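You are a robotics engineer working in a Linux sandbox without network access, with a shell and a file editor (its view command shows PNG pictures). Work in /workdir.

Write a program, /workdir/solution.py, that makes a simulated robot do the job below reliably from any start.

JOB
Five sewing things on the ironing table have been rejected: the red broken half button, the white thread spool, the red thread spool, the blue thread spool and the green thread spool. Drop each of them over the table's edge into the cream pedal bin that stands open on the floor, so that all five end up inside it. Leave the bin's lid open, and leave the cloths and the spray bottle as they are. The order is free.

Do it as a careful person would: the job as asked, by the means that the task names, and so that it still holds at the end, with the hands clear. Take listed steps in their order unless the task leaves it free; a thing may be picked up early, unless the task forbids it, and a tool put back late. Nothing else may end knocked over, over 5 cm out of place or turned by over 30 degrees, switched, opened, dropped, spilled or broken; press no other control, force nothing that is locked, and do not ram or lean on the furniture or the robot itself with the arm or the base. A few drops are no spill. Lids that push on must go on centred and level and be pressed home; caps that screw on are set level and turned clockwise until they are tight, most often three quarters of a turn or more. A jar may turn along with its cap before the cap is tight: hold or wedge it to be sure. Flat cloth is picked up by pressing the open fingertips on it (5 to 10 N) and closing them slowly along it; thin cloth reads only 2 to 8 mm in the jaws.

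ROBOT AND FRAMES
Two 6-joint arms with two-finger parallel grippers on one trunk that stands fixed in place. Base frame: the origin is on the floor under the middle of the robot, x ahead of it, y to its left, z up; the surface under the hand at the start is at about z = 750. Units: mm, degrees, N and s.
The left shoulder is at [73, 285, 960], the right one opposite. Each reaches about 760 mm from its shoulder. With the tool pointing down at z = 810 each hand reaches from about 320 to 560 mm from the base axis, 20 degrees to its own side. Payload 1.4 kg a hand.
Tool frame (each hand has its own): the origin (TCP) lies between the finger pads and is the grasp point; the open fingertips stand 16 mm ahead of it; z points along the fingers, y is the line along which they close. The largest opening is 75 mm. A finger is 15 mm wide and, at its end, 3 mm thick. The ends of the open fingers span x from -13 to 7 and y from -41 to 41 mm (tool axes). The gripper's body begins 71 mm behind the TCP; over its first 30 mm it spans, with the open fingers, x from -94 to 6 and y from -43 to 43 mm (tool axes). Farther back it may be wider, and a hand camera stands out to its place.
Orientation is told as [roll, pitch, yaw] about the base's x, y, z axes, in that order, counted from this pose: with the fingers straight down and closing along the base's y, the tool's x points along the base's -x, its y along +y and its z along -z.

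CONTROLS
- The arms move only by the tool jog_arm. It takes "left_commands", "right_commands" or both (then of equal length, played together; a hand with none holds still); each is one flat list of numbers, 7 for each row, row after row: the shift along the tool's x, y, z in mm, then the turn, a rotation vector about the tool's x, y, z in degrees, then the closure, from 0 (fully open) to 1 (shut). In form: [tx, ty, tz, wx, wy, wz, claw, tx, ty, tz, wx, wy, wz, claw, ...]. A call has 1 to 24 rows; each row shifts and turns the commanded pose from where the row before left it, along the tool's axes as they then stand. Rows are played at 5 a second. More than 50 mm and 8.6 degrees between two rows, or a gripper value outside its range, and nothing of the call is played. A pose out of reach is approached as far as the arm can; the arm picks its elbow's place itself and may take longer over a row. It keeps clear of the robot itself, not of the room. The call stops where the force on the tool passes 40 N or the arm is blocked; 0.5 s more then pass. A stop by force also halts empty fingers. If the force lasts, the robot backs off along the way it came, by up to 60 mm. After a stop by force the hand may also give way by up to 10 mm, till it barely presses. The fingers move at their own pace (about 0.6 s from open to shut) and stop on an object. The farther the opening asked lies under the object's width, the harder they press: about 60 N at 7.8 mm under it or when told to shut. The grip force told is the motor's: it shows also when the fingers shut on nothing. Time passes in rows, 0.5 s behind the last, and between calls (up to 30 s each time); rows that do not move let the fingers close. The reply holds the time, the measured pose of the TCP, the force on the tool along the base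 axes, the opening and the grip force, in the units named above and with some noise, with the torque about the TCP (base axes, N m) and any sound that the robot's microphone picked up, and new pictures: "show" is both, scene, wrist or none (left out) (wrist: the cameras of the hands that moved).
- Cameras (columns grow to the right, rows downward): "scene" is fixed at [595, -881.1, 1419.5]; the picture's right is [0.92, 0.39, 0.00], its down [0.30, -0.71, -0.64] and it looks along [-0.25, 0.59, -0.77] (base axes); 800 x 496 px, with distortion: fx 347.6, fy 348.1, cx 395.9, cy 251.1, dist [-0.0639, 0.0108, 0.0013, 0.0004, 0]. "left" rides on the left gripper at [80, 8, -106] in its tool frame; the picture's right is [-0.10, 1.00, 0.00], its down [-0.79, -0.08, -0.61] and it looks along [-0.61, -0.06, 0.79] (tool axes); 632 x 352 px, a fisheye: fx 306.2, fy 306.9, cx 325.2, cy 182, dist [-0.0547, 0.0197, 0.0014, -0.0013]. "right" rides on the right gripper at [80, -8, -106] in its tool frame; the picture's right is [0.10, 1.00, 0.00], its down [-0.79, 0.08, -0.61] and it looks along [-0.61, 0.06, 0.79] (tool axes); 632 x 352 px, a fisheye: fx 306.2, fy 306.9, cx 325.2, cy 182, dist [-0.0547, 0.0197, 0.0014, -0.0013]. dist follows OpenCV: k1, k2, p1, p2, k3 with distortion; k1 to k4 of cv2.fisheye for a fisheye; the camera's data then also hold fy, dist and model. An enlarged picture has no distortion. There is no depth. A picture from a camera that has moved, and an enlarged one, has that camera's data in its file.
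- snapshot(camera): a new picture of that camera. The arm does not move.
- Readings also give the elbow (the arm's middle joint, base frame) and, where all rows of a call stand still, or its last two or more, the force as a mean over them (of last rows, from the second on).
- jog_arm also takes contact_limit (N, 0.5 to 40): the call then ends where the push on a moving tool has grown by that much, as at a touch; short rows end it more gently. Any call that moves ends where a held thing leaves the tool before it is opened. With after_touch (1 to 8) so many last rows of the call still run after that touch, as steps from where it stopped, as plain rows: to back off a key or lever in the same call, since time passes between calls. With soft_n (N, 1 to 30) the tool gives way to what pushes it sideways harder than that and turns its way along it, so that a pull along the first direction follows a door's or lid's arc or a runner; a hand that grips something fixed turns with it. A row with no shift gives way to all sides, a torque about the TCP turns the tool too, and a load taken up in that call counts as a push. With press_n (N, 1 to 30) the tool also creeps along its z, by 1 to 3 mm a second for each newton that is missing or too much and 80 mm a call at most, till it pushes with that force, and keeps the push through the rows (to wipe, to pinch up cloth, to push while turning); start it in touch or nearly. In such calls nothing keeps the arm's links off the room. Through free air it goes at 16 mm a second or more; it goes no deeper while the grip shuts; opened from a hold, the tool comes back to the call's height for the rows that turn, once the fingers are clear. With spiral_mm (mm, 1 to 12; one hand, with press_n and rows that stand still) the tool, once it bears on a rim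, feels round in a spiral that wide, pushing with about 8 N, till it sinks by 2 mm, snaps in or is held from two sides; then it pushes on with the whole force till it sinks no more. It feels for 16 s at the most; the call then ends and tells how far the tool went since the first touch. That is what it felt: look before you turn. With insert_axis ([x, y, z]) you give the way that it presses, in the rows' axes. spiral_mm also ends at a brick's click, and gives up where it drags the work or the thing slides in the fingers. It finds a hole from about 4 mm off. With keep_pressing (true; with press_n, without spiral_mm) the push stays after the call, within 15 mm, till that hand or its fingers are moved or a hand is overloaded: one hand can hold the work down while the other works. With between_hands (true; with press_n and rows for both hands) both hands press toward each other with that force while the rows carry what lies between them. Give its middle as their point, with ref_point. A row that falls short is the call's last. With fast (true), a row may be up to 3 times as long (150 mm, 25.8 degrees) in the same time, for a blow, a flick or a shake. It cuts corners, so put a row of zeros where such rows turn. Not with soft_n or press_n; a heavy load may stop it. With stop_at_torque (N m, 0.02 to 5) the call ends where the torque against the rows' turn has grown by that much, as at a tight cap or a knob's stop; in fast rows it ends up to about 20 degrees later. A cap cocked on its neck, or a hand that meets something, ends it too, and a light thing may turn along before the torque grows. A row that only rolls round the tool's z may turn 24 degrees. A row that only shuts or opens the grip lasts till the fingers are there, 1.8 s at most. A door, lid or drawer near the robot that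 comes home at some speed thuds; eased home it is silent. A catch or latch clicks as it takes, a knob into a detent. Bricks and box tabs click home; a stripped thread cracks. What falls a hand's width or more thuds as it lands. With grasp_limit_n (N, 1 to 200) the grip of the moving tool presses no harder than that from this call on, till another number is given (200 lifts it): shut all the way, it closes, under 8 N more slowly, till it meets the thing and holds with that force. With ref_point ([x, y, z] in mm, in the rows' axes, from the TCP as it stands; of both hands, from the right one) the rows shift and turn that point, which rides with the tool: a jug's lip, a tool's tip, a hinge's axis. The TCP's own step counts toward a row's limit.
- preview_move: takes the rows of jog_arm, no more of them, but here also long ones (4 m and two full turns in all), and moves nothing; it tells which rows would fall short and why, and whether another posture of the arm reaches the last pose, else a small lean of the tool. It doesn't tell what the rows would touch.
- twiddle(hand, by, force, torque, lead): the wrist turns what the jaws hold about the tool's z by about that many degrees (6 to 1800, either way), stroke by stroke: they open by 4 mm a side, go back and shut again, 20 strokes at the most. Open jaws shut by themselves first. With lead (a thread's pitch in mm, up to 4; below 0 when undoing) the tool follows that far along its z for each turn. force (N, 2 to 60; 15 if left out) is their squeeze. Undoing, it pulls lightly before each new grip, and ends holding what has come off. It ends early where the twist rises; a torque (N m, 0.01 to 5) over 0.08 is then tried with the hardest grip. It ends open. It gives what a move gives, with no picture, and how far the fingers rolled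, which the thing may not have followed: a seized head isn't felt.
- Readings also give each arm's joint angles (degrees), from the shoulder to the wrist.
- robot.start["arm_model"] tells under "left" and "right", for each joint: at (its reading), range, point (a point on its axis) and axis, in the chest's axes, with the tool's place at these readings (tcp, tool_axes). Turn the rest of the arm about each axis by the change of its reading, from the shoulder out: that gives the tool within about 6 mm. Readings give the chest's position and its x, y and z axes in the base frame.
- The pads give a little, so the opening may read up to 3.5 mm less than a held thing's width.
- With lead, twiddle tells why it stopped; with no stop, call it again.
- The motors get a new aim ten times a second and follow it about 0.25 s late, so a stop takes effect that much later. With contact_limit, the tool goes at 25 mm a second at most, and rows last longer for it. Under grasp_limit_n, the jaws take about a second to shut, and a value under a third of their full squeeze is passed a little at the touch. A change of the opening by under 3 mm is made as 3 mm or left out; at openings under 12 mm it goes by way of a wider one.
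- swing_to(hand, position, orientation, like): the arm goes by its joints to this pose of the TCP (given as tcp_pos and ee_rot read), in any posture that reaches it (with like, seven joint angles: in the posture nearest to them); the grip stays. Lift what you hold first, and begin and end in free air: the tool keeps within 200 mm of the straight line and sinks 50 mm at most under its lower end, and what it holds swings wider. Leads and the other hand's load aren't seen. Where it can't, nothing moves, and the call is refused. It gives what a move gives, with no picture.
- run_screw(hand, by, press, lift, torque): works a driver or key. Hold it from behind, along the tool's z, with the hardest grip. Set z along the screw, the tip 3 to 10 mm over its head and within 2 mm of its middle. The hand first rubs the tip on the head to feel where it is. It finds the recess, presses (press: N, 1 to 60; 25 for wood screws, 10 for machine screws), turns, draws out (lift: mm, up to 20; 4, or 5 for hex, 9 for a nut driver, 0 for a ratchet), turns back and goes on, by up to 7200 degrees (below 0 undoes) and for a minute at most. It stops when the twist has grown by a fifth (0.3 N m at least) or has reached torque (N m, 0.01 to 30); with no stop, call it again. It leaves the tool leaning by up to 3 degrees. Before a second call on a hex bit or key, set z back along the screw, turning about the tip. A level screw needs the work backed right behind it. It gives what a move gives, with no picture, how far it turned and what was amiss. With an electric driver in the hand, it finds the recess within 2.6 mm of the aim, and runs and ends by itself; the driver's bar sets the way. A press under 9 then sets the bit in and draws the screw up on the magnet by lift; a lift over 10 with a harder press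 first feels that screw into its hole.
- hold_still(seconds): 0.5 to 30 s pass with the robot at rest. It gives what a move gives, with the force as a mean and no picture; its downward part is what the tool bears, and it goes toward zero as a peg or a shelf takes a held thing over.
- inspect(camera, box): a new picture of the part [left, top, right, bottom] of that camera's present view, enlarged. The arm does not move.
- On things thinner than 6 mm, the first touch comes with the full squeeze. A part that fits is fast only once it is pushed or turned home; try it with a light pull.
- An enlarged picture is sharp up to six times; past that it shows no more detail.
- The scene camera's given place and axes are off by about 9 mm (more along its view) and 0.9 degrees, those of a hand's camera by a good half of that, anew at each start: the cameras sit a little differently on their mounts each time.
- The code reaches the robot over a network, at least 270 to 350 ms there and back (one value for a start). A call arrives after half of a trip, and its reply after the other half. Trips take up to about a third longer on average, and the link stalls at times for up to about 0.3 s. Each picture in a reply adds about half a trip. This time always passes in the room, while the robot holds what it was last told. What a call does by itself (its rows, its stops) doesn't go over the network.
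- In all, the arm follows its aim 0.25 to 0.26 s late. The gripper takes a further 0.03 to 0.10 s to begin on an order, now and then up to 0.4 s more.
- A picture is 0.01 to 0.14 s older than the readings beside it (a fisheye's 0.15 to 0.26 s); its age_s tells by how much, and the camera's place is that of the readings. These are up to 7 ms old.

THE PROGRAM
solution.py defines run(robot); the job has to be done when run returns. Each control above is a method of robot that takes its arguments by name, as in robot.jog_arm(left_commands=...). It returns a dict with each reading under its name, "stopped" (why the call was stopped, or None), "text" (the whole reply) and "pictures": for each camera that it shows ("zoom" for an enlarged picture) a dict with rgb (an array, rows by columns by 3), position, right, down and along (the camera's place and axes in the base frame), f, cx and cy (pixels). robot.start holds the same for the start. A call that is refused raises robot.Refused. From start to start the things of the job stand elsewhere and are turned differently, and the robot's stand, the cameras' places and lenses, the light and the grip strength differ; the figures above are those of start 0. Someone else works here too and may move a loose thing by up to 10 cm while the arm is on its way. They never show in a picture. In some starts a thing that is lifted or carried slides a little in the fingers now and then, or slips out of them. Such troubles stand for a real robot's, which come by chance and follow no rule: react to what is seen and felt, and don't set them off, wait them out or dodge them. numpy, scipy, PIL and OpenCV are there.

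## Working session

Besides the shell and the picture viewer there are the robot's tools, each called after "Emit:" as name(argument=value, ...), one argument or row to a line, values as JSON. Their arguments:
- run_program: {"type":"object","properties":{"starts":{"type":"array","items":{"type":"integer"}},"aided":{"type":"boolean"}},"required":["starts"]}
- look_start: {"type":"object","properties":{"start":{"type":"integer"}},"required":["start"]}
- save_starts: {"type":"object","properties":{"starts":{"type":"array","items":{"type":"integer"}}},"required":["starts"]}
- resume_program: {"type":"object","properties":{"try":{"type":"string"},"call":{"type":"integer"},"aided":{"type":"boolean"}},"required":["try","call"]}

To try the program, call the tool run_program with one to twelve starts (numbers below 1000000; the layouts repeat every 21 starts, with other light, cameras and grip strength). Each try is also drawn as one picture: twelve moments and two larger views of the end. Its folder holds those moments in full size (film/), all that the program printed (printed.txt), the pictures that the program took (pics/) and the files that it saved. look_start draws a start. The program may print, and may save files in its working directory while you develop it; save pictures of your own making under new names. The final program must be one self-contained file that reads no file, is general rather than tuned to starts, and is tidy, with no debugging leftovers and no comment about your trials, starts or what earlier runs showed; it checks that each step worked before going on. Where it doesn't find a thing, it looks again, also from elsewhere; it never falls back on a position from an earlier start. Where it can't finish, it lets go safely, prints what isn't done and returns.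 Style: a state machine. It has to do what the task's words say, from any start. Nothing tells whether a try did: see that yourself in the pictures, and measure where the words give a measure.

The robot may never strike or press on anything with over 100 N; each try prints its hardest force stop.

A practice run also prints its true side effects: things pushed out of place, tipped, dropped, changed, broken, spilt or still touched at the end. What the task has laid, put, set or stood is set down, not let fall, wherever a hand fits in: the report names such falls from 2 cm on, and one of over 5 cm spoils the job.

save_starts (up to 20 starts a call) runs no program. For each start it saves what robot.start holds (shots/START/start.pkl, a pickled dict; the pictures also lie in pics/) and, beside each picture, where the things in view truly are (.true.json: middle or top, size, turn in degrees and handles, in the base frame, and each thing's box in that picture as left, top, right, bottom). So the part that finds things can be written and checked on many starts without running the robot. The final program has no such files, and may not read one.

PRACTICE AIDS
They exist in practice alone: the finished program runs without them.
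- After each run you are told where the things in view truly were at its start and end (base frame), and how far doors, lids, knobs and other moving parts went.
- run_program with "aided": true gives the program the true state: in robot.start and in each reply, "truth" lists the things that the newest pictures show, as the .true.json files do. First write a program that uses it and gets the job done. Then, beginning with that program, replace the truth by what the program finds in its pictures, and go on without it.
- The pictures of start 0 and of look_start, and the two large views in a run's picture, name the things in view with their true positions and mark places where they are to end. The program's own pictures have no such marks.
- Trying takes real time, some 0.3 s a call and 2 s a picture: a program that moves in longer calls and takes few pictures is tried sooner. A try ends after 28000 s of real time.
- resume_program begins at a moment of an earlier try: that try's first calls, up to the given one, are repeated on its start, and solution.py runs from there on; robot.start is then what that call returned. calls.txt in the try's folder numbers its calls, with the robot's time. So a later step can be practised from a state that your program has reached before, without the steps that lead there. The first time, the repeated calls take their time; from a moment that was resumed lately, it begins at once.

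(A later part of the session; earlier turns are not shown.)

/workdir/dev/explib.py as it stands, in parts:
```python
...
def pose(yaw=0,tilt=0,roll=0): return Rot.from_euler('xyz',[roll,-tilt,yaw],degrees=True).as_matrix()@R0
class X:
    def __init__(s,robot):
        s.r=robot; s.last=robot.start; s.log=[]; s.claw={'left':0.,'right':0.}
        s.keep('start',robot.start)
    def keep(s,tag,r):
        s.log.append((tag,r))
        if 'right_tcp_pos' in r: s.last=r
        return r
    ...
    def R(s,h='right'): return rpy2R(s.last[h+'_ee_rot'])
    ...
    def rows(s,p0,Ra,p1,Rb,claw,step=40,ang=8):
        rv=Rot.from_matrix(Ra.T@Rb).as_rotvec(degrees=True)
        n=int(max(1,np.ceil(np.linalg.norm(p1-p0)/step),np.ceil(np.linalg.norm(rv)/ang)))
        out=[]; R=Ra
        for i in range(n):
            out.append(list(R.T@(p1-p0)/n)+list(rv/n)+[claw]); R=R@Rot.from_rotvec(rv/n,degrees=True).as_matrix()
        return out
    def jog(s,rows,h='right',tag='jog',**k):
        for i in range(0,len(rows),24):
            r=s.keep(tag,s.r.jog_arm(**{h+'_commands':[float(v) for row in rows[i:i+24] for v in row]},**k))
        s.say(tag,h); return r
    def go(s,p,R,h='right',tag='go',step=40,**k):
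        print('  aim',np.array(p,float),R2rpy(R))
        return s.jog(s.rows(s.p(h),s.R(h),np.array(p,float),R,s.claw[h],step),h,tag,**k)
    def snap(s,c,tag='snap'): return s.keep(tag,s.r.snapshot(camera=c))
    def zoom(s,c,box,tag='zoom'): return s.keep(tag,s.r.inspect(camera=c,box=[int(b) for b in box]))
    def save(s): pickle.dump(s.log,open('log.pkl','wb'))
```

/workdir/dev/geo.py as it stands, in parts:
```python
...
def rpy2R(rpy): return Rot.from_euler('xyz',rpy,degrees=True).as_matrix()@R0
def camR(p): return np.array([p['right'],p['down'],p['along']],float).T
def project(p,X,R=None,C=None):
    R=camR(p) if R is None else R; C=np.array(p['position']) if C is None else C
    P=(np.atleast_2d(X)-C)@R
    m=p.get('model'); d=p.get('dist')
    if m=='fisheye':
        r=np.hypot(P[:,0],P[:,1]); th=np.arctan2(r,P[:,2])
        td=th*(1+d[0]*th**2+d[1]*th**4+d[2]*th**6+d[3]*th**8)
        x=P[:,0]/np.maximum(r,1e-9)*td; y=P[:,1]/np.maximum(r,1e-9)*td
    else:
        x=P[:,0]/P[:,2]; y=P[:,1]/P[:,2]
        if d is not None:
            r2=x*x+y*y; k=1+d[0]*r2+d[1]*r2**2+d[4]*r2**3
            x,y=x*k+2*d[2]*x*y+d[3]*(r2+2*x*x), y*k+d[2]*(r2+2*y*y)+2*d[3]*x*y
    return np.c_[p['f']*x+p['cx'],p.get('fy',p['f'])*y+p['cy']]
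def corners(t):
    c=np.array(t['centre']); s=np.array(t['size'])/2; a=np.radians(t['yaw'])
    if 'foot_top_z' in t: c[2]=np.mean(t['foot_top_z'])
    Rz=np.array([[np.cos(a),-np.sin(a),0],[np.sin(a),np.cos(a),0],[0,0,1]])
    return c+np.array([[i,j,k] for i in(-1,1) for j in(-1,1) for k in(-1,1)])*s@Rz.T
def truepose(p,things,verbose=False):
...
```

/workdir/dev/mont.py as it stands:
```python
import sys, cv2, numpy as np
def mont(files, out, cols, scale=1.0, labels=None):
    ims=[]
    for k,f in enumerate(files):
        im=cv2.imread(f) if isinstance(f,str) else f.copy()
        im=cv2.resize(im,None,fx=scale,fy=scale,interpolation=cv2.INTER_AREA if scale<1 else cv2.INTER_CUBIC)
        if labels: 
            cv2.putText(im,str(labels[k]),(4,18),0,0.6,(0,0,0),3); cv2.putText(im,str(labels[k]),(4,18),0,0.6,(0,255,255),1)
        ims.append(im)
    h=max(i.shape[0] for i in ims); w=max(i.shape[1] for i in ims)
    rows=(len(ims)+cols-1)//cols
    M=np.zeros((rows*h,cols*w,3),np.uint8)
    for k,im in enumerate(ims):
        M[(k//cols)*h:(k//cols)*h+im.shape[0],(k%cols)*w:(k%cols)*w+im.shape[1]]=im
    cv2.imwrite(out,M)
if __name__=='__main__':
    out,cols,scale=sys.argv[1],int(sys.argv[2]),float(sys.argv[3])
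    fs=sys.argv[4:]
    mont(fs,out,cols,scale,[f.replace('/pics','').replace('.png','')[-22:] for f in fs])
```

```bash
cd /workdir; ls runs/003_start0 runs/003_start0/*/; cut -c1-260 runs/003_start0/printed.txt | head -110; head -20 runs/003_start0/calls.txt
```

```text
runs/003_start0:
calls.txt
film
film.png
log.pkl
pics
printed.txt
solution.py

runs/003_start0/film/:
00_0s.png
01_5s.png
02_11s.png
03_16s.png
04_22s.png
05_27s.png
06_32s.png
07_38s.png
08_44s.png
09_51s.png
10_55s.png
11_56s.png

runs/003_start0/pics/:
000_left.json
000_left.png
000_right.json
000_right.png
000_scene.json
000_scene.png
009_right.json
009_right.png
010_zoom.json
010_zoom.png
011_zoom.json
011_zoom.png
034_right.json
034_right.png
038_right.json
038_right.png
041_right.json
041_right.png
045_right.json
045_right.png
049_right.json
049_right.png
052_right.json
052_right.png
056_right.json
056_right.png
058_right.json
058_right.png
059_scene.json
059_scene.png
start t 0.0 [302.4, -326.5, 980.3] [0.3, -0.2, 0.6] F [-0.2, -0.2, -0.2] w 74.9 0.0 q [-5.4, 3.2, 0.0, 101.3, 75.4, 89.7, -6.0] None
zero t 0.9 [302.4, -326.3, 980.3] [0.3, -0.2, 0.6] F [0.0, 0.1, 0.3] w 74.9 0.0 q [-5.3, 3.2, 0.0, 101.3, 75.4, 89.7, -6.0] None
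zero t 1.9 [302.4, -326.3, 980.3] [0.3, -0.2, 0.6] F [0.4, 0.0, 0.1] w 74.9 0.1 q [-5.3, 3.2, 0.0, 101.3, 75.4, 89.7, -6.0] None
zero t 2.9 [302.4, -326.3, 980.3] [0.3, -0.2, 0.6] F [0.0, 0.1, -0.3] w 74.9 0.1 q [-5.3, 3.2, 0.0, 101.3, 75.4, 89.7, -6.0] None
time: 2.9
left_tcp_pos: [273.3, 16.4, 950.5]
left_ee_rot: [-0.1, -0.5, -0.1]
left_force: [-0.2, 0.5, 0.4]
left_mean force: [0.43, 0.16, 0.42]
left_ft_torque: [0.01, -0.01, 0.0]
left_grip_width: 74.9
left_grip_force: 0.0
left_joint angles: [47.9, 24.5, 0.0, 81.4, 73.8, 90.3, 47.8]
left_elbow: [146.9, 204.0, 1200.0]
right_tcp_pos: [302.4, -326.3, 980.3]
right_ee_rot: [0.3, -0.2, 0.6]
right_force: [0.0, 0.1, -0.3]
right_mean force: [0.14, 0.39, -0.04]
right_ft_torque: [0.01, -0.01, -0.01]
right_grip_width: 74.9
right_grip_force: 0.1
right_joint angles: [-5.3, 3.2, 0.0, 101.3, 75.4, 89.7, -6.0]
right_elbow: [94.0, -302.8, 1224.0]
right joints allow a turn about the tool's z of: [130.0, -120.0]
chest position: [0.2, -0.0, 960.0]
chest axes: [[1.0, 0.0, 0.0], [0.0, 1.0, 0.0], [0.0, 0.0, 1.0]]
dict_keys(['stopped', 'text', 'time', 'left_tcp_pos', 'left_ee_rot', 'left_force', 'left_mean force', 'left_ft_torque', 'left_grip_width', 'left_grip_force', 'left_joint angles', 'left_elbow', 'right_tcp_pos', 'right_ee_rot', 'right_force', 'right_mean force',
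  aim [ 300.  330. 1000.] [0. 0. 0.]
go t 5.3 [300.2, 330.0, 998.8] [0.7, -0.4, 0.1] F [-0.5, -0.9, -0.5] w 74.9 0.1 q [-5.6, 2.6, 0.0, 97.6, 79.4, 90.6, -5.6] None
  aim [ 300. -200. 1000.] [0. 0. 0.]
go t 6.9 [299.2, -200.1, 1000.0] [0.3, -0.1, 0.3] F [-5.1, -2.2, -3.0] w 74.9 0.0 q [19.3, 6.0, 0.0, 93.6, 80.1, 89.7, 19.1] None
zero t 7.9 [299.2, -199.6, 1000.0] [0.4, -0.1, 0.2] F [-3.6, -1.6, -2.1] w 74.9 0.0 q [19.4, 6.0, 0.0, 93.6, 80.1, 89.7, 19.2] None
zero t 8.9 [299.2, -199.6, 1000.0] [0.4, -0.2, 0.2] F [-2.3, -2.1, -1.2] w 74.9 0.0 q [19.4, 6.0, 0.0, 93.6, 80.1, 89.7, 19.2] None
taken
dict_keys(['stopped', 'text', 'taken', 'truth', 'pictures'])
2.15 times; it has an f, cx and cy of its own
{'position': array([ 219.4, -208.5, 1106.8]), 'right': array([-0.1,  1. ,  0. ]), 'down': array([0.8, 0.1, 0.6]), 'along': array([ 0.6,  0.1, -0.8]), 'f': 656.8, 'cx': 316.4, 'cy': 474.1, 'age_s': 0.221, 'rgb': (632, 632, 3)}
[2, 0, 0] t 11.4 [299.3, -199.2, 1000.3] [0.4, -0.2, 0.2] F [0.8, -0.5, 0.6] w 74.9 0.0 q [19.4, 6.0, 0.0, 93.6, 80.1, 89.7, 19.2] None
[2, 0, 0] t 12.4 [298.6, -199.5, 999.8] [0.4, -0.1, 0.2] F [2.8, 0.2, 1.3] w 74.9 0.1 q [19.4, 6.0, 0.0, 93.7, 80.1, 89.7, 19.2] None
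[2, 0, 0] t 13.4 [296.3, -199.1, 999.0] [0.3, 0.2, 0.2] F [4.7, 0.6, 2.5] w 74.9 0.1 q [19.6, 5.8, 0.0, 94.2, 80.1, 89.7, 19.4] None
[-2, 0, 0] t 14.4 [296.3, -199.3, 998.9] [0.3, 0.2, 0.2] F [1.6, 0.2, 0.5] w 74.9 0.1 q [19.6, 5.8, 0.0, 94.2, 80.1, 89.7, 19.4] None
[-2, 0, 0] t 15.4 [296.4, -199.4, 998.9] [0.3, 0.2, 0.1] F [-1.4, -1.6, -1.5] w 74.9 0.0 q [19.6, 5.9, 0.0, 94.2, 80.1, 89.7, 19.4] None
[-2, 0, 0] t 16.4 [297.3, -199.6, 999.0] [0.3, 0.1, 0.1] F [-3.3, -0.9, -0.1] w 74.9 0.0 q [19.5, 5.9, 0.0, 94.1, 80.0, 89.7, 19.4] None
[0, 0, 2] t 17.5 [297.5, -199.6, 999.0] [0.3, 0.0, 0.1] F [-1.7, -1.6, -1.3] w 74.9 0.1 q [19.5, 5.9, 0.0, 94.1, 80.0, 89.7, 19.4] None
[0, 0, 2] t 18.5 [299.0, -198.5, 998.8] [0.4, -0.3, 0.1] F [1.9, 0.6, 2.7] w 74.9 0.1 q [19.5, 5.9, 0.0, 94.1, 79.5, 89.7, 19.4] None
[0, 0, 2] t 19.5 [299.7, -199.2, 996.9] [0.5, -0.4, 0.0] F [-0.9, 0.7, 1.2] w 74.9 0.1 q [19.4, 5.9, 0.0, 94.5, 79.1, 89.7, 19.4] None
[0, 0, -2] t 20.5 [298.9, -199.1, 997.0] [0.4, -0.2, 0.1] F [-2.3, -0.3, -1.7] w 74.9 0.0 q [19.5, 5.9, 0.0, 94.5, 79.3, 89.7, 19.4] None
[0, 0, -2] t 21.5 [298.6, -199.8, 997.1] [0.4, -0.1, 0.0] F [-2.6, -1.1, -2.6] w 74.9 0.0 q [19.4, 5.9, 0.0, 94.5, 79.4, 89.7, 19.4] None
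[0, 0, -2] t 22.5 [298.7, -199.8, 999.1] [0.4, -0.1, 0.0] F [-3.3, -0.8, -2.0] w 74.9 0.0 q [19.3, 5.9, 0.0, 94.0, 79.8, 89.7, 19.4] None
[0, 2, 0] t 23.5 [298.9, -198.3, 999.6] [0.4, -0.1, 0.1] F [-5.4, -3.5, -3.7] w 74.9 0.0 q [19.6, 6.1, 0.0, 93.7, 80.0, 89.7, 19.5] None
[0, 2, 0] t 24.6 [298.8, -197.5, 999.7] [0.4, -0.1, 0.1] F [-2.3, -1.7, -1.2] w 74.9 0.1 q [19.8, 6.1, 0.0, 93.7, 80.0, 89.7, 19.6] None
[0, -2, 0] t 25.6 [298.8, -198.3, 999.6] [0.4, -0.1, 0.0] F [-3.0, -1.8, -1.7] w 74.9 0.1 q [19.6, 6.1, 0.0, 93.7, 80.0, 89.7, 19.6] None
[0, -2, 0] t 26.6 [299.2, -198.9, 999.6] [0.4, -0.1, -0.1] F [-1.6, 0.5, -1.1] w 74.9 0.0 q [19.5, 6.1, 0.0, 93.7, 80.0, 89.7, 19.5] None
  aim [ 400. -130.  900.] [ 0.  0. 30.]
go t 28.3 [402.0, -134.6, 900.9] [-0.2, -0.1, 29.4] F [-0.3, -0.5, 0.0] w 74.9 0.0 q [26.3, 35.5, 0.0, 75.9, 68.5, 90.2, -3.1] None
zero t 29.3 [402.0, -134.5, 900.8] [-0.2, -0.1, 29.4] F [-2.5, -1.3, -0.9] w 74.9 0.0 q [26.3, 35.5, 0.0, 75.9, 68.5, 90.2, -3.1] None
  aim [ 400. -130.  850.] [ 0.  0. 30.]
go t 31.0 [402.9, -128.3, 854.2] [-0.2, -0.4, 30.2] F [1.4, -0.7, 2.3] w 74.9 0.0 q [27.0, 38.4, 0.0, 82.0, 59.2, 90.2, -3.2] None
zero t 32.0 [402.8, -128.4, 854.2] [-0.2, -0.4, 30.2] F [1.3, 0.0, 1.2] w 74.9 0.1 q [27.0, 38.4, 0.0, 82.0, 59.2, 90.2, -3.2] None
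  aim [450. -80. 870.] [  0. -20.  30.]
go t 34.0 [447.0, -82.4, 860.9] [-0.2, -18.4, 30.8] F [7.5, 3.9, -0.7] w 74.9 0.0 q [29.4, 34.4, 0.0, 86.7, 40.5, 89.8, -1.3] None
zero t 35.0 [446.9, -82.3, 860.7] [-0.3, -18.4, 30.8] F [3.5, 1.8, 0.2] w 74.9 0.0 q [29.4, 34.4, 0.0, 86.7, 40.5, 89.8, -1.3] None
  aim [ 380. -100.  870.] [  0.   0. -30.]
go t 37.9 [379.2, -95.0, 867.2] [0.6, -0.2, -29.8] F [2.7, 1.3, 0.5] w 74.9 0.1 q [27.1, 31.7, 0.0, 89.8, 57.9, 89.9, 56.9] None
zero t 38.9 [379.2, -95.1, 867.2] [0.5, -0.2, -29.8] F [4.0, 2.7, 0.6] w 74.9 0.1 q [27.1, 31.7, 0.0, 89.8, 57.9, 89.9, 56.9] None
  aim [ 380. -100.  870.] [ 0.  0. 70.]
go t 42.7 [379.6, -101.8, 870.5] [0.4, 0.2, 68.8] F [4.9, 2.9, -0.3] w 74.9 0.0 q [35.4, 34.7, 0.0, 84.4, 61.3, 89.8, -33.4] None
zero t 43.8 [379.4, -101.8, 870.5] [0.4, 0.2, 68.8] F [4.9, 2.4, -0.2] w 74.9 0.1 q [35.4, 34.7, 0.0, 84.4, 61.3, 89.7, -33.4] None
  aim [ 300. -250. 1020.] [0. 0. 0.]
go t 46.8 [299.7, -253.3, 1017.4] [0.1, 0.1, 1.5] F [0.2, 0.1, -2.5] w 74.9 0.0 q [9.5, 3.9, 0.0, 92.0, 84.1, 89.9, 8.0] None
zero t 47.8 [299.7, -253.4, 1017.4] [0.1, 0.1, 1.5] F [-0.6, 0.1, -1.0] w 74.9 0.0 q [9.5, 3.9, 0.0, 92.0, 84.1, 89.9, 7.9] None
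  aim [ 270. -560. 1020.] [  0.   0. -45.]
go t 50.7 [269.1, -529.0, 1022.3] [0.3, -1.0, -41.3] F [-2.3, 3.3, -3.0] w 74.9 0.1 q [-47.0, 18.3, 0.0, 73.4, 87.3, 89.6, -5.8] None
zero t 51.7 [269.2, -529.0, 1022.3] [0.3, -1.1, -41.3] F [-2.6, 3.3, -2.3] w 74.9 0.1 q [-47.0, 18.3, 0.0, 73.4, 87.3, 89.6, -5.7] None
  aim [ 270. -590.  850.] [  0.   0. -60.]
go t 54.0 [274.2, -589.6, 852.3] [0.3, -0.5, -59.4] F [0.7, -0.1, 2.1] w 74.9 0.0 q [-54.2, 33.4, 0.0, 90.6, 55.5, 89.7, 5.1] None
750 every row is in reach
650 every row is in reach
550 every row is in reach
450 every row is in reach
1 0.9 s jog_arm
2 1.9 s jog_arm
3 2.9 s jog_arm
4 5.3 s jog_arm
5 6.9 s jog_arm
6 7.9 s jog_arm
7 8.9 s jog_arm
8 9.2 s snapshot
9 9.7 s inspect
10 10.2 s inspect
11 11.4 s jog_arm
12 12.4 s jog_arm
13 13.4 s jog_arm
14 14.4 s jog_arm
15 15.4 s jog_arm
16 16.4 s jog_arm
17 17.5 s jog_arm
18 18.5 s jog_arm
19 19.5 s jog_arm
20 20.5 s jog_arm
```

View /workdir/runs/003_start0/film.png

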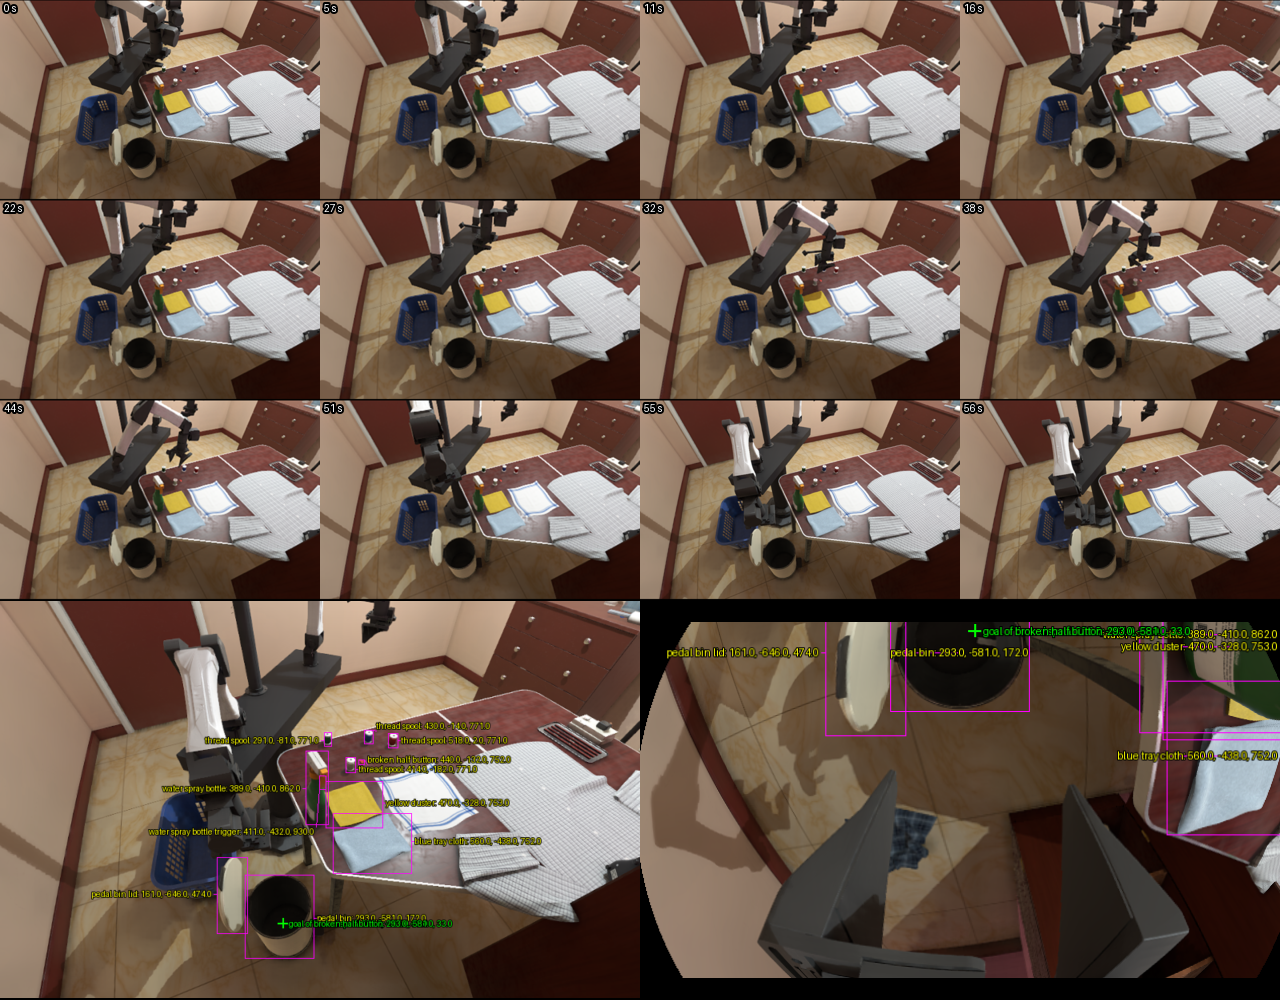

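```bash
cd /workdir; python3 dev/mont.py view/a.png 3 1 runs/003_start0/pics/0{09,34,38,41,45,49,52,56,58}_right.png;  python3 dev/mont.py view/b.png 2 1 runs/003_start0/pics/01{0,1}_zoom.png; cat runs/003_start0/pics/01{0,1}_zoom.json
```

```text
{"position": [219.4, -208.5, 1106.8], "right": [-0.1028, 0.9947, 0.0063], "down": [0.7852, 0.0772, 0.6144], "along": [0.6107, 0.0681, -0.7889], "f": 656.8, "cx": 316.4, "cy": 474.1, "age_s": 0.221}{"position": [595.0, -881.1, 1419.5], "right": [0.9227, 0.3855, 0.0], "down": [0.2973, -0.7115, -0.6368], "along": [-0.2455, 0.5875, -0.7711], "f": 660.6, "cx": 432.6, "cy": 501.1, "age_s": 0.102}
```

View /workdir/view/a.png

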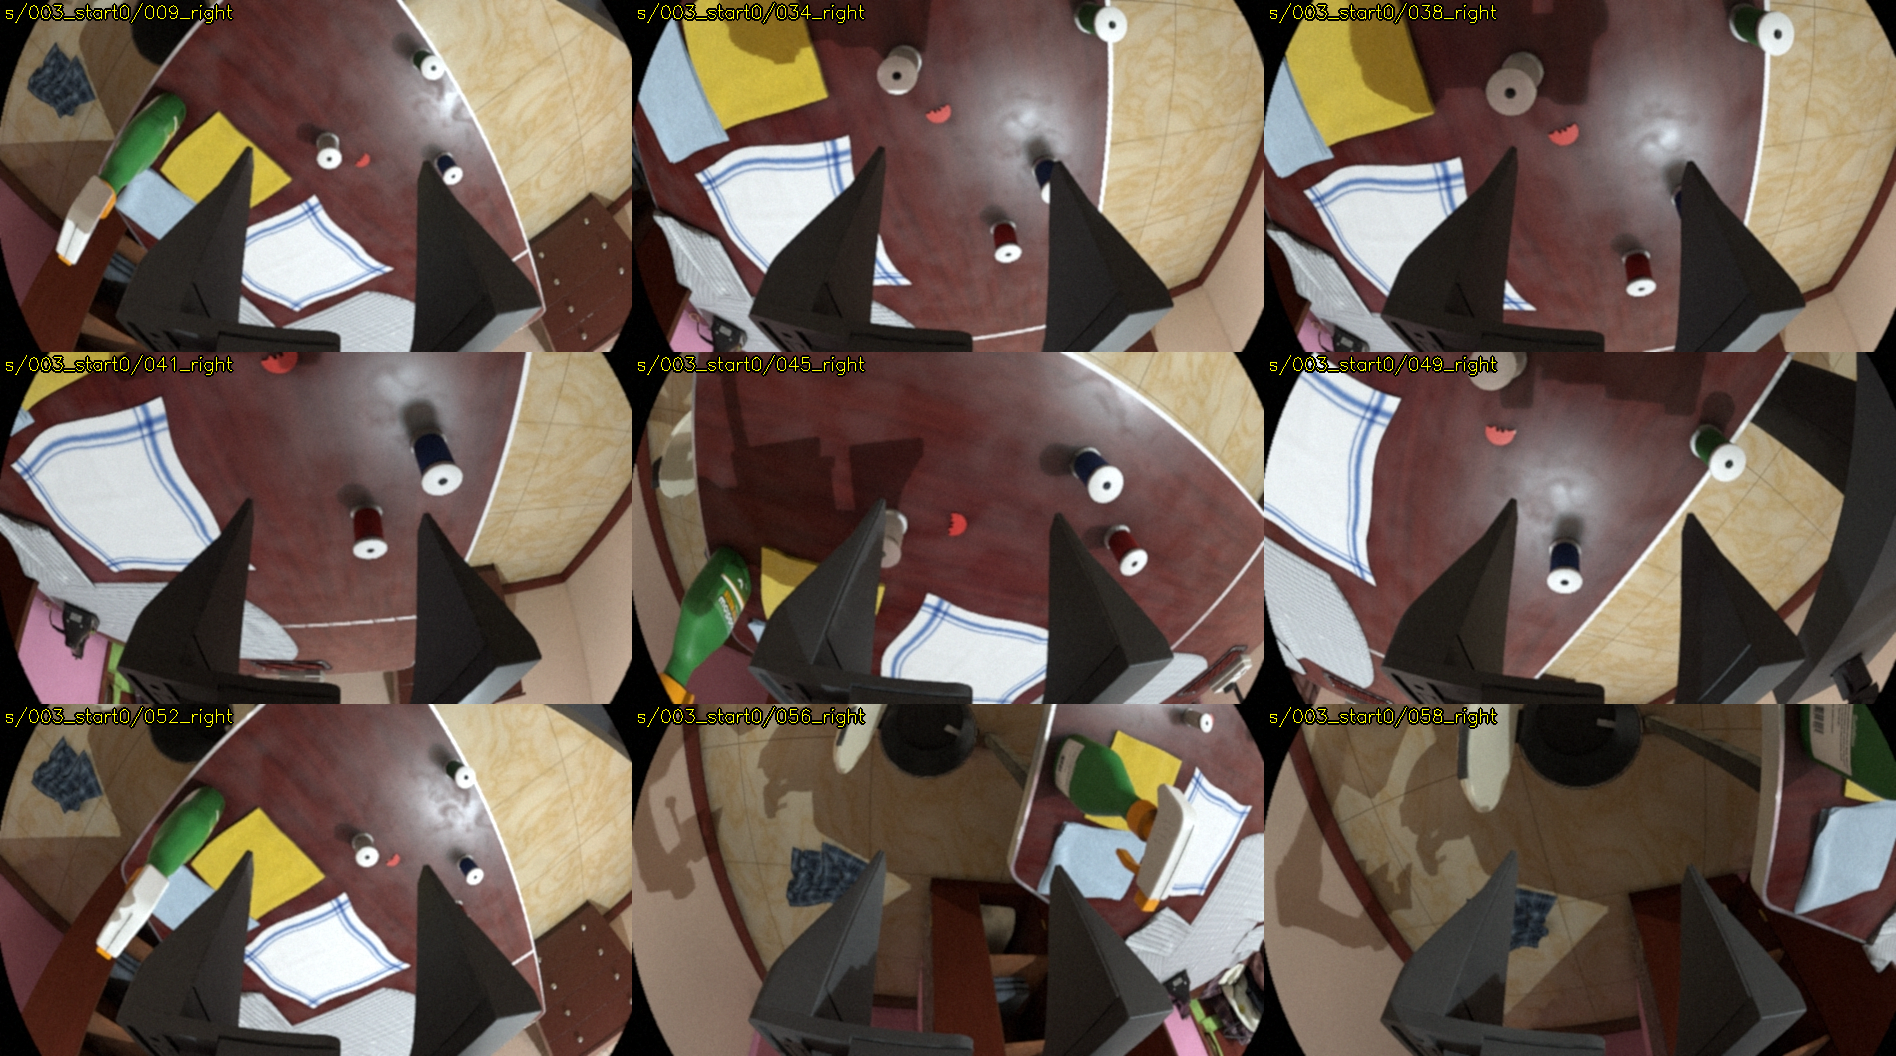

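View /workdir/view/b.png

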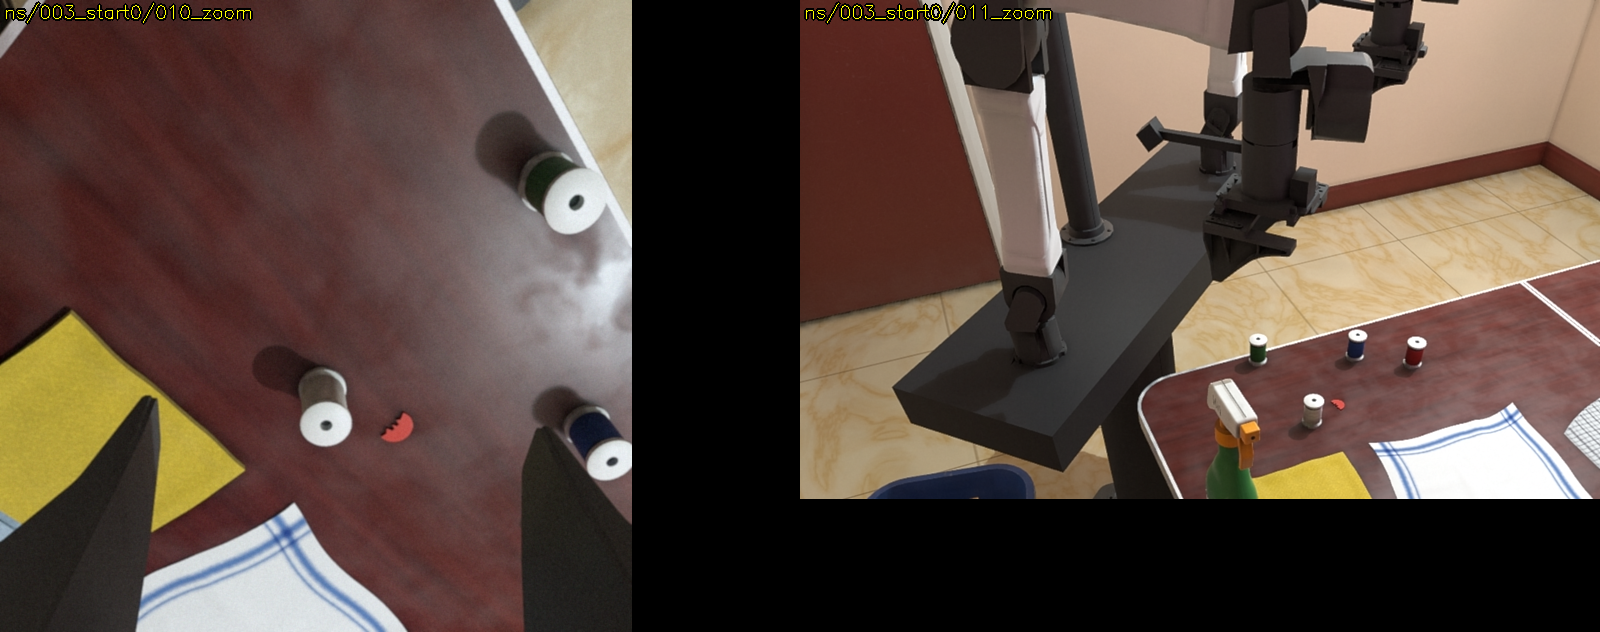

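```bash
cd /workdir; cat >> dev/geo.py <<'E'

def rays(p,uv):
    uv=np.atleast_2d(uv).astype(float)
    x=(uv[:,0]-p['cx'])/p['f']; y=(uv[:,1]-p['cy'])/p.get('fy',p['f'])
    m=p.get('model'); d=p.get('dist')
    if m=='fisheye':
        td=np.hypot(x,y); th=td.copy()
        for _ in range(8): th=td/(1+d[0]*th**2+d[1]*th**4+d[2]*th**6+d[3]*th**8)
        s=np.sin(th)/np.maximum(td,1e-9); v=np.c_[x*s,y*s,np.cos(th)]
    else:
        if d is not None:
            q=cv2.undistortPoints(np.c_[x,y][:,None],np.eye(3),np.array(d,float))[:,0]; x,y=q.T
        v=np.c_[x,y,np.ones_like(x)]; v/=np.linalg.norm(v,axis=1)[:,None]
    return v
def topview(p,z,x0,x1,y0,y1,s=1.0):
    xs=np.arange(x1,x0,-s); ys=np.arange(y1,y0,-s)
    X,Y=np.meshgrid(xs,ys,indexing='ij')
    uv=project(p,np.c_[X.ravel(),Y.ravel(),np.full(X.size,z)]).reshape(*X.shape,2).astype(np.float32)
    return cv2.remap(p['rgb'],uv[...,0],uv[...,1],cv2.INTER_LINEAR),xs,ys,uv
def tops(p,z=793,thr=0.6):
    im,xs,ys,uv=topview(p,z,150,700,-520,280,1.0)
    g=im.min(2).astype(np.float32)
    r=np.hypot(*np.mgrid[-19:20,-19:20])
    best=np.zeros(g.shape,np.float32)
    for sc in(0.9,1,1.1):
        T=cv2.GaussianBlur(((r<14*sc)&(r>3.2*sc)).astype(np.float32),(0,0),1)
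        m=cv2.matchTemplate(cv2.copyMakeBorder(g,19,19,19,19,cv2.BORDER_REPLICATE),T,cv2.TM_CCOEFF_NORMED)
        best=np.maximum(best,m)
    out=[]
    while True:
        _,v,_,(j,i)=cv2.minMaxLoc(best)
        if v<thr: break
        cv2.circle(best,(j,i),22,0,-1)
        if min(i,j)<7 or i>g.shape[0]-8 or j>g.shape[1]-8: continue
        w=g[i-6:i+7,j-6:j+7]; w=np.clip(np.percentile(w,60)*0.85-w,0,None)
        if w.sum()<=0: continue
        di,dj=(np.mgrid[-6:7,-6:7]*w).sum((1,2))/w.sum()
        P=np.array([xs[i]-di,ys[j]-dj,z]); out.append((v,P,project(p,P)[0]))
    return out
def pnp(p,things,lam=8.):
    S=np.array([t['centre'][:2]+[793] for t in things if 'spool' in t['name']],float)
    D=[]
    for v,P,uv in tops(p):
        k=np.linalg.norm(S-P,axis=1).argmin()
        if np.linalg.norm(S[k]-P)<40: D.append((S[k],uv,S[k]-P))
    if len(D)<2: return None
    Xw=np.array([d[0] for d in D]); U=np.array([d[1] for d in D]); R=camR(p); C=np.array(p['position'])
    f=lambda v: np.r_[(project(p,Xw,Rot.from_rotvec(v[:3]).as_matrix()@R,C+v[3:])-U).ravel()/0.5,v[3:]/lam]
    s=least_squares(f,np.zeros(6),x_scale=[.01]*3+[1]*3)
    return s.x,np.sqrt(np.mean(s.fun[:-3]**2))/2,D
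E
cat > dev/e3.py <<'E'
import sys; sys.path.insert(0,'dev')
from geo import *
np.set_printoptions(precision=1,suppress=True,linewidth=200)
L=pickle.load(open('runs/003_start0/log.pkl','rb'))
th=L[0][1]['truth']; print(type(th), list(th)[:3] if isinstance(th,dict) else th[0])
th=json.load(open('shots/0/pics/000_scene.true.json'))['things']
for tag,r in L:
    p=r.get('pictures',{}).get('right')
    if p is None: continue
    o=pnp(p,th)
    if o: print(p['position'],np.degrees(o[0][:3]),o[0][3:],round(o[1],2),[d[2][:2] for d in o[2]])
for i in list(range(27))+list(range(28,40)):
    s=pickle.load(open(f'shots/{i}/start.pkl','rb'))
    th=json.load(open(f'shots/{i}/pics/000_scene.true.json'))['things']
    t=''
    for c in('right','left'):
        o=pnp(s['pictures'][c],th)
        if o: t+=f' | {c[0]} n{len(o[2])} {np.degrees(o[0][:3])} {o[0][3:]} {o[1]:.2f} err {np.mean([d[2][:2] for d in o[2]],0)}'
    print(i,t)
E
python3 dev/e3.py
```

```text
<class 'list'> {'name': 'thread spool', 'centre': [414.0, -182.0, 771.0], 'size': [28.0, 28.0, 43.0], 'yaw': 175.0, 'tilt': 0, 'foot_top_z': [750.0, 793.0]}
[ 222.4 -335.9 1086.7] [ 0.9  0.  -0.4] [ 6.7  1.1 -1.6] 0.2 [array([11.4,  8.6]), array([11.6,  7. ]), array([8.8, 7. ])]
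[ 219.4 -208.5 1106.8] [ 1.6  0.9 -1.4] [  2.   -3.8 -11.9] 0.12 [array([-11.7,  -1.3]), array([-4.6, -6.5]), array([-1.9, -1.1])]
[ 336.4 -180.4 1007.1] [-0.9  0.3 -1.7] [ 1.   2.8 -8.6] 0.02 [array([ -5.7, -17.8]), array([-3.7, -3. ]), array([ 5.2, -4. ])]
[ 337.3 -175.8  960.4] [-1.1  0.3 -1.8] [ 2.3  0.7 -8.8] 0.08 [array([ -8. , -23.8]), array([-3.1, -4.7]), array([ 7.8, -7.1])]
[ 357.  -144.4  937. ] [-3.1  1.5 -0.7] [ 9.6  4.2 -3. ] 0.06 [array([  1.9, -15.9]), array([ -9.9, -22.5])]
[305.4 -63.4 973.5] [-2.9  2.6 -0.9] [ 4.7  0.9 -0.4] 0.03 [array([ -8.9, -12.9]), array([-19.7, -17.4])]
[ 359.1 -179.1  977.2] [-0.7  0.6 -1.7] [  1.3   1.9 -12.1] 0.29 [array([ -0.8, -16.8]), array([ 7.4, -5.3]), array([-4.6, -1.4])]
[ 220.8 -263.7 1124.3] [ 1.9  0.7 -1.1] [  2.2  -2.2 -11.4] 0.14 [array([-7.,  2.]), array([-0.3,  0.5]), array([0.8, 3.6])]
0  | r n3 [ 0.9  0.  -0.4] [ 6.7  1.1 -1.6] 0.20 err [10.6  7.5] | l n5 [-2.2 -5.3 -2. ] [ -7.6  21.6 -31. ] 5.57 err [7.  6.9]
1  | r n2 [-0.3 -0.3  0.7] [-2.6 -2.7  4.5] 0.04 err [ 0.5 -0.2] | l n4 [-0.6 -0.8 -1.7] [-6.9 -1.6 -3.3] 0.11 err [ -4.9 -13.5]
2  | r n4 [ 0.1  0.6 -0.6] [-5.5  0.3  1.3] 0.09 err [-6.9 -0.9] | l n7 [-2.4  1.4 -2.1] [ 4.2 25.9  0.3] 7.27 err [-9.1 -0.5]
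3  | r n2 [ 0.8 -0.2 -0.2] [-0.8 -2.9  1.7] 0.04 err [3.2 3.9] | l n4 [ 1.  -1.3 -2.2] [0.9 1.5 0.8] 0.10 err [ 4. -0.]
4  | r n4 [ 4.1 -0.1 -1.2] [ -1.5  12.6 -17.4] 1.77 err [-0.1 26.4] | l n2 [1.1 1.8 2.2] [-0.3  0.7 -0.2] 0.02 err [-9.7 28.8]
5  | r n2 [ 2.8 -0.  -0.5] [-3.1 -1.3  2.4] 0.04 err [ 0.7 14.7] | l n4 [ 2.4 -0.3 -0.5] [ 6.3 -3.7  0.8] 0.16 err [3.8 9.8]
6  | r n2 [-0.   3.9 -3.2] [ 1.1  1.1 -1.4] 0.02 err [-30.1 -21.2] | l n3 [ 1.3 -0.2 -0.4] [-0.3  0.7  0.4] 0.02 err [-2.4  6.9]
7  | r n4 [-0.7 -1.   0.1] [-2.8 10.2 -1.7] 0.21 err [0.7 6.3] | l n4 [-0.5 -1.4  2.1] [-5.4 -5.4  1.1] 0.22 err [ 14.1 -10.3]
8  | r n3 [-0.4  0.5  0. ] [ 1.6  2.  -6.5] 0.10 err [-3.1 -3.2] | l n4 [-1.9 -2.4  0.4] [-3.9 -4.5 -1.9] 0.30 err [ 15.  -18.3]
9  | r n2 [ 2.5  2.8 -0.8] [-1.3 -1.2  1.8] 0.01 err [-14.5   9.4] | l n5 [-4.4  2.1 -0.2] [  4.7  19.7 -15.9] 4.92 err [-6.8 -2.7]
10  | l n5 [-5.2 -4.2 -1.4] [ -6.4  32.3 -28. ] 5.49 err [6.6 7. ]
11  | r n4 [ 0.5 -0.3  1.5] [-6.5 -5.8  5.8] 0.12 err [-3.7  1.2] | l n4 [ -8.9   0.3 -17.4] [ 78.4  53.1 -46.2] 11.76 err [-11.1   5.9]
12  | r n2 [0.  2.4 4.5] [-1.8 -4.1  1.9] 0.04 err [-31.9   7.9] | l n5 [-2.1  1.  -0.5] [ 7.  23.8  0.4] 5.12 err [3.2 8.8]
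13  | r n4 [ 0.5  1.9 -0.4] [ 6.7 -6.3 37.3] 1.26 err [16.3 19.9] | l n4 [-4.2 -6.2  4.5] [-35.2  18.8 -45.4] 5.79 err [-2.5 24. ]
14  | r n5 [15.4 13.8  3.8] [ 89.4 -69.3 -47.4] 9.30 err [-3.4  5.9] | l n4 [0.9 1.1 0.2] [7.6 4.  6.1] 0.26 err [2.9 8.9]
15  | r n3 [ 3.2  0.7 -2.9] [ 0.5  2.  -2. ] 0.05 err [ 5.1 13.9] | l n3 [ 1.3 -0.5 -5.2] [-4.2  7.   0.6] 0.06 err [-25.4   2.5]
16  | r n2 [-1.2 -2.6  4.2] [-2.2 -2.7  1.4] 0.08 err [5.7 6.6]
17  | r n4 [ 0.1 -1.  -1. ] [-7.6  4.1  0.4] 0.13 err [5.4 4.3] | l n3 [3.2 1.  2.8] [4.9 1.6 2.2] 0.07 err [-2.5 32.6]
18  | r n2 [-3.   1.1 -0.5] [ 0.7  1.4 -0.7] 0.03 err [-10.2 -21.2] | l n4 [ 4.1  0.1 -1.1] [ 3.4 -1.8 -0.2] 0.17 err [-3.  17.8]
19  | r n3 [ 0.8 -3.6 -0.3] [-4.4  5.  -3.2] 0.14 err [16.6 13.3] | l n3 [-0.2  1.3 -0.5] [5.8 2.2 3.4] 0.13 err [-0.9 -0.3]
20  | r n4 [-2.8 -3.2 -0.3] [-5.7 -4.  -0.3] 0.08 err [  9.8 -22.1] | l n4 [ 1.5 -1.4 -1.2] [ 1.1 -0.7 -0.4] 0.16 err [5.9 3.6]
21  | r n2 [ 2.4 -0.4 -1.1] [-1.4 -2.8  1.8] 0.04 err [10.8 13.5] | l n4 [ 3.8 -2.7 -3.4] [-6.1  6.4  6.7] 0.17 err [12.8  9.8]
22  | r n4 [-0.8  1.2 -0.7] [2.  3.4 5.8] 0.12 err [-4.9 -8.5] | l n4 [-0.4 -1.2 -1.7] [-2.5 -0.3 -3.8] 0.09 err [  2.7 -11. ]
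23  | r n4 [ 0.   1.1 -1.2] [ 5.5  0.8 -6.8] 0.12 err [-5.5 -6.9] | l n4 [ 1.8  2.4 -2.3] [3.5 4.4 6.2] 0.27 err [-21.8  13.3]
24  | r n4 [ 1.9 -0.3 -1.4] [ 7.7  5.1 -8.7] 0.39 err [16.2 12.6] | l n4 [ 0.9 -1.  -2.5] [-0.1  4.  -6.6] 0.33 err [-2.   3.6]
25  | r n2 [ 2.6  1.2 -1.8] [ 2.2  2.9 -3.3] 0.04 err [0.1 9.4] | l n2 [ 1.  -0.1  2.5] [ 0.5 -1.   0.3] 0.04 err [ 9.5 18.5]
26  | r n2 [2.7 0.5 0. ] [-12.7  -5.    7.5] 0.15 err [-9.8 12.5] | l n6 [-3.9 -7.1  7.5] [-47.6 -11.9 -47.1] 10.29 err [-0.6  4.9]
28  | r n4 [-1.3 -1.6 -0.4] [-2.9  2.4 -4.6] 0.23 err [ 4.9 -6.3] | l n4 [-0.5 -0.6  2.5] [-2.7 -9.6 -1.3] 0.19 err [12.9 -8.8]
29  | r n2 [0.3 0.8 1.9] [ 0.4  0.6 -0.9] 0.02 err [-10.    5.3] | l n4 [-2.1 -2.4  0.3] [-7.1 -9.  -0.2] 0.28 err [ 12.8 -23.6]
30  | r n2 [ 0.3  1.8 -0.9] [ 0.8  0.2 -1.9] 0.01 err [-9.5 -0.2] | l n4 [ 0.9  0.2 -0.6] [-7.5 -2.9 12.1] 0.19 err [-7.5 -5.4]
31  | r n3 [-0.9  3.   3.1] [1.  7.3 0.6] 0.06 err [-31.3  -3.3] | l n4 [ 0.3 -1.9 -1.1] [-8.5  2.3 -5.2] 0.17 err [-1.3  1.6]
32  | r n4 [-0.5 -0.7  1.2] [ 1.8 -1.5 -1.5] 0.19 err [ 2.3 -3. ] | l n3 [-17.9  -2.4  -2.9] [-14.9  89.9 -89.2] 1.80 err [-21.3  13.8]
33  | r n3 [-0.1  3.3  3.4] [ 4.6  4.1 -2. ] 0.12 err [-29.9   3.6] | l n3 [ 0.2  1.  -0.3] [ 2.2 -0.9 -3.4] 0.11 err [-8.2 11.8]
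34  | r n3 [ 1.2  1.5 -1.2] [-5.2 -3.8  7.5] 0.13 err [-5.  1.] | l n4 [1.2 1.2 3.9] [-0.1  0.8  1.2] 0.29 err [-1.  25.9]
35  | r n3 [-0.8  1.7  1.8] [ 5.8  2.9 -1. ] 0.10 err [-8.1  0.2] | l n6 [0.4 1.7 0.8] [ 4.3  1.5 12.4] 7.45 err [ 2.1 -1.6]
36  | r n2 [ 2.6  1.2 -3.6] [-0.6 -0.3  1. ] 0.01 err [-0.   2.8] | l n4 [-0.6 -7.5 -6.3] [-16.7  16.2 -29. ] 5.68 err [-15.5  -0.8]
37  | r n2 [-0.3 -2.6  3.9] [-7.8 -3.  -0. ] 0.08 err [ 7.4 15.9]
38  | r n4 [-1.1 -1.4 -1.2] [-8.3  5.8 -9. ] 0.44 err [ -3.6 -10.3] | l n2 [2.3 0.9 3.2] [ 1.2 -0.3 -1.2] 0.01 err [-2.4 25.8]
39  | r n3 [-3.1  1.3  0.2] [ 9.   7.9 -4.4] 0.23 err [ -7.7 -18.6] | l n3 [ 4.9 -0.  -0. ] [ 4.7  2.  -4.7] 0.08 err [-2.9 27.6]
```

```bash
cd /workdir; python3 - <<'E'
import re
s=open('dev/explib.py').read()
s=s.replace("        s.keep('start',robot.start)\n","        s.keep('start',robot.start)\n        s.cmd={h:(s.p(h),s.R(h)) for h in('left','right')}\n")
s=s.replace("""        return s.jog(s.rows(s.p(h),s.R(h),np.array(p,float),R,s.claw[h],step),h,tag,**k)
""","""        rows=s.rows(*s.cmd[h],np.array(p,float),R,s.claw[h],step); s.cmd[h]=(np.array(p,float),R)
        return s.jog(rows,h,tag,**k)
    def grip(s,c,h='right',**k):
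        s.claw[h]=c; return s.jog([[0]*6+[c]],h,'grip',**k)
""")
s+='''
def camR(p): return np.array([p['right'],p['down'],p['along']],float).T
def project(p,X):
    P=(np.atleast_2d(X)-np.array(p['position']))@camR(p)
    m=p.get('model'); d=p.get('dist')
    if m=='fisheye':
        r=np.hypot(P[:,0],P[:,1]); th=np.arctan2(r,P[:,2])
        td=th*(1+d[0]*th**2+d[1]*th**4+d[2]*th**6+d[3]*th**8)
        x=P[:,0]/np.maximum(r,1e-9)*td; y=P[:,1]/np.maximum(r,1e-9)*td
    else:
        x=P[:,0]/P[:,2]; y=P[:,1]/P[:,2]
        if d is not None:
            r2=x*x+y*y; k=1+d[0]*r2+d[1]*r2**2+d[4]*r2**3
            x,y=x*k,y*k
    return np.c_[p['f']*x+p['cx'],p.get('fy',p['f'])*y+p['cy']]
def boxof(p,c,r):
    uv=project(p,np.array(c)+r*np.array([[i,j,k] for i in(-1,1) for j in(-1,1) for k in(-1,1)]))
    H,W=p['rgb'].shape[:2]
    return np.clip(np.r_[uv.min(0),uv.max(0)],0,[W,H,W,H])
'''
open('dev/explib.py','w').write(s)
E
cat > dev/x2.py <<'E'
def run(robot):
    x=X(robot); sc=robot.start['pictures']['scene']
    try:
        x.go([300,330,1000],pose(0),'left')
        x.go([240,-420,1000],pose(-30)); x.go([220,-620,900],pose(-60)); 
        P=np.array([250,-660,830])
        for yaw in (0,-90,-170):
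            x.go(P,pose(yaw)); x.zoom('scene',boxof(sc,P+x.R()@[-20,0,-130],130),tag=f'g{yaw}')
            x.zoom('scene',boxof(sc,P+x.R()@[-20,0,-30],65),tag=f'f{yaw}')
            if yaw!=-170:
                x.grip(0.62); x.zoom('scene',boxof(sc,P+x.R()@[-20,0,-30],65),tag=f'c{yaw}'); x.grip(0)
        x.go([220,-600,900],pose(-60,-25)); x.snap('right'); x.zoom('right',[200,100,470,220],tag='tips')
        x.zoom('right',[220,120,280,180],tag='tipL'); x.zoom('right',[400,130,460,190],tag='tipR')
        x.grip(0.5); x.snap('right'); x.zoom('right',[260,110,410,210])
        x.grip(1); x.snap('right'); x.zoom('right',[300,120,380,200]); x.grip(0)
        x.go([220,-600,750],pose(-60,-20)); x.snap('right')
        x.go([200,-500,900],pose(-45,-15)); x.snap('right')
        x.snap('scene')
    finally: x.save()
E
cat dev/explib.py dev/x2.py > solution.py
```

```text
(no output)
```

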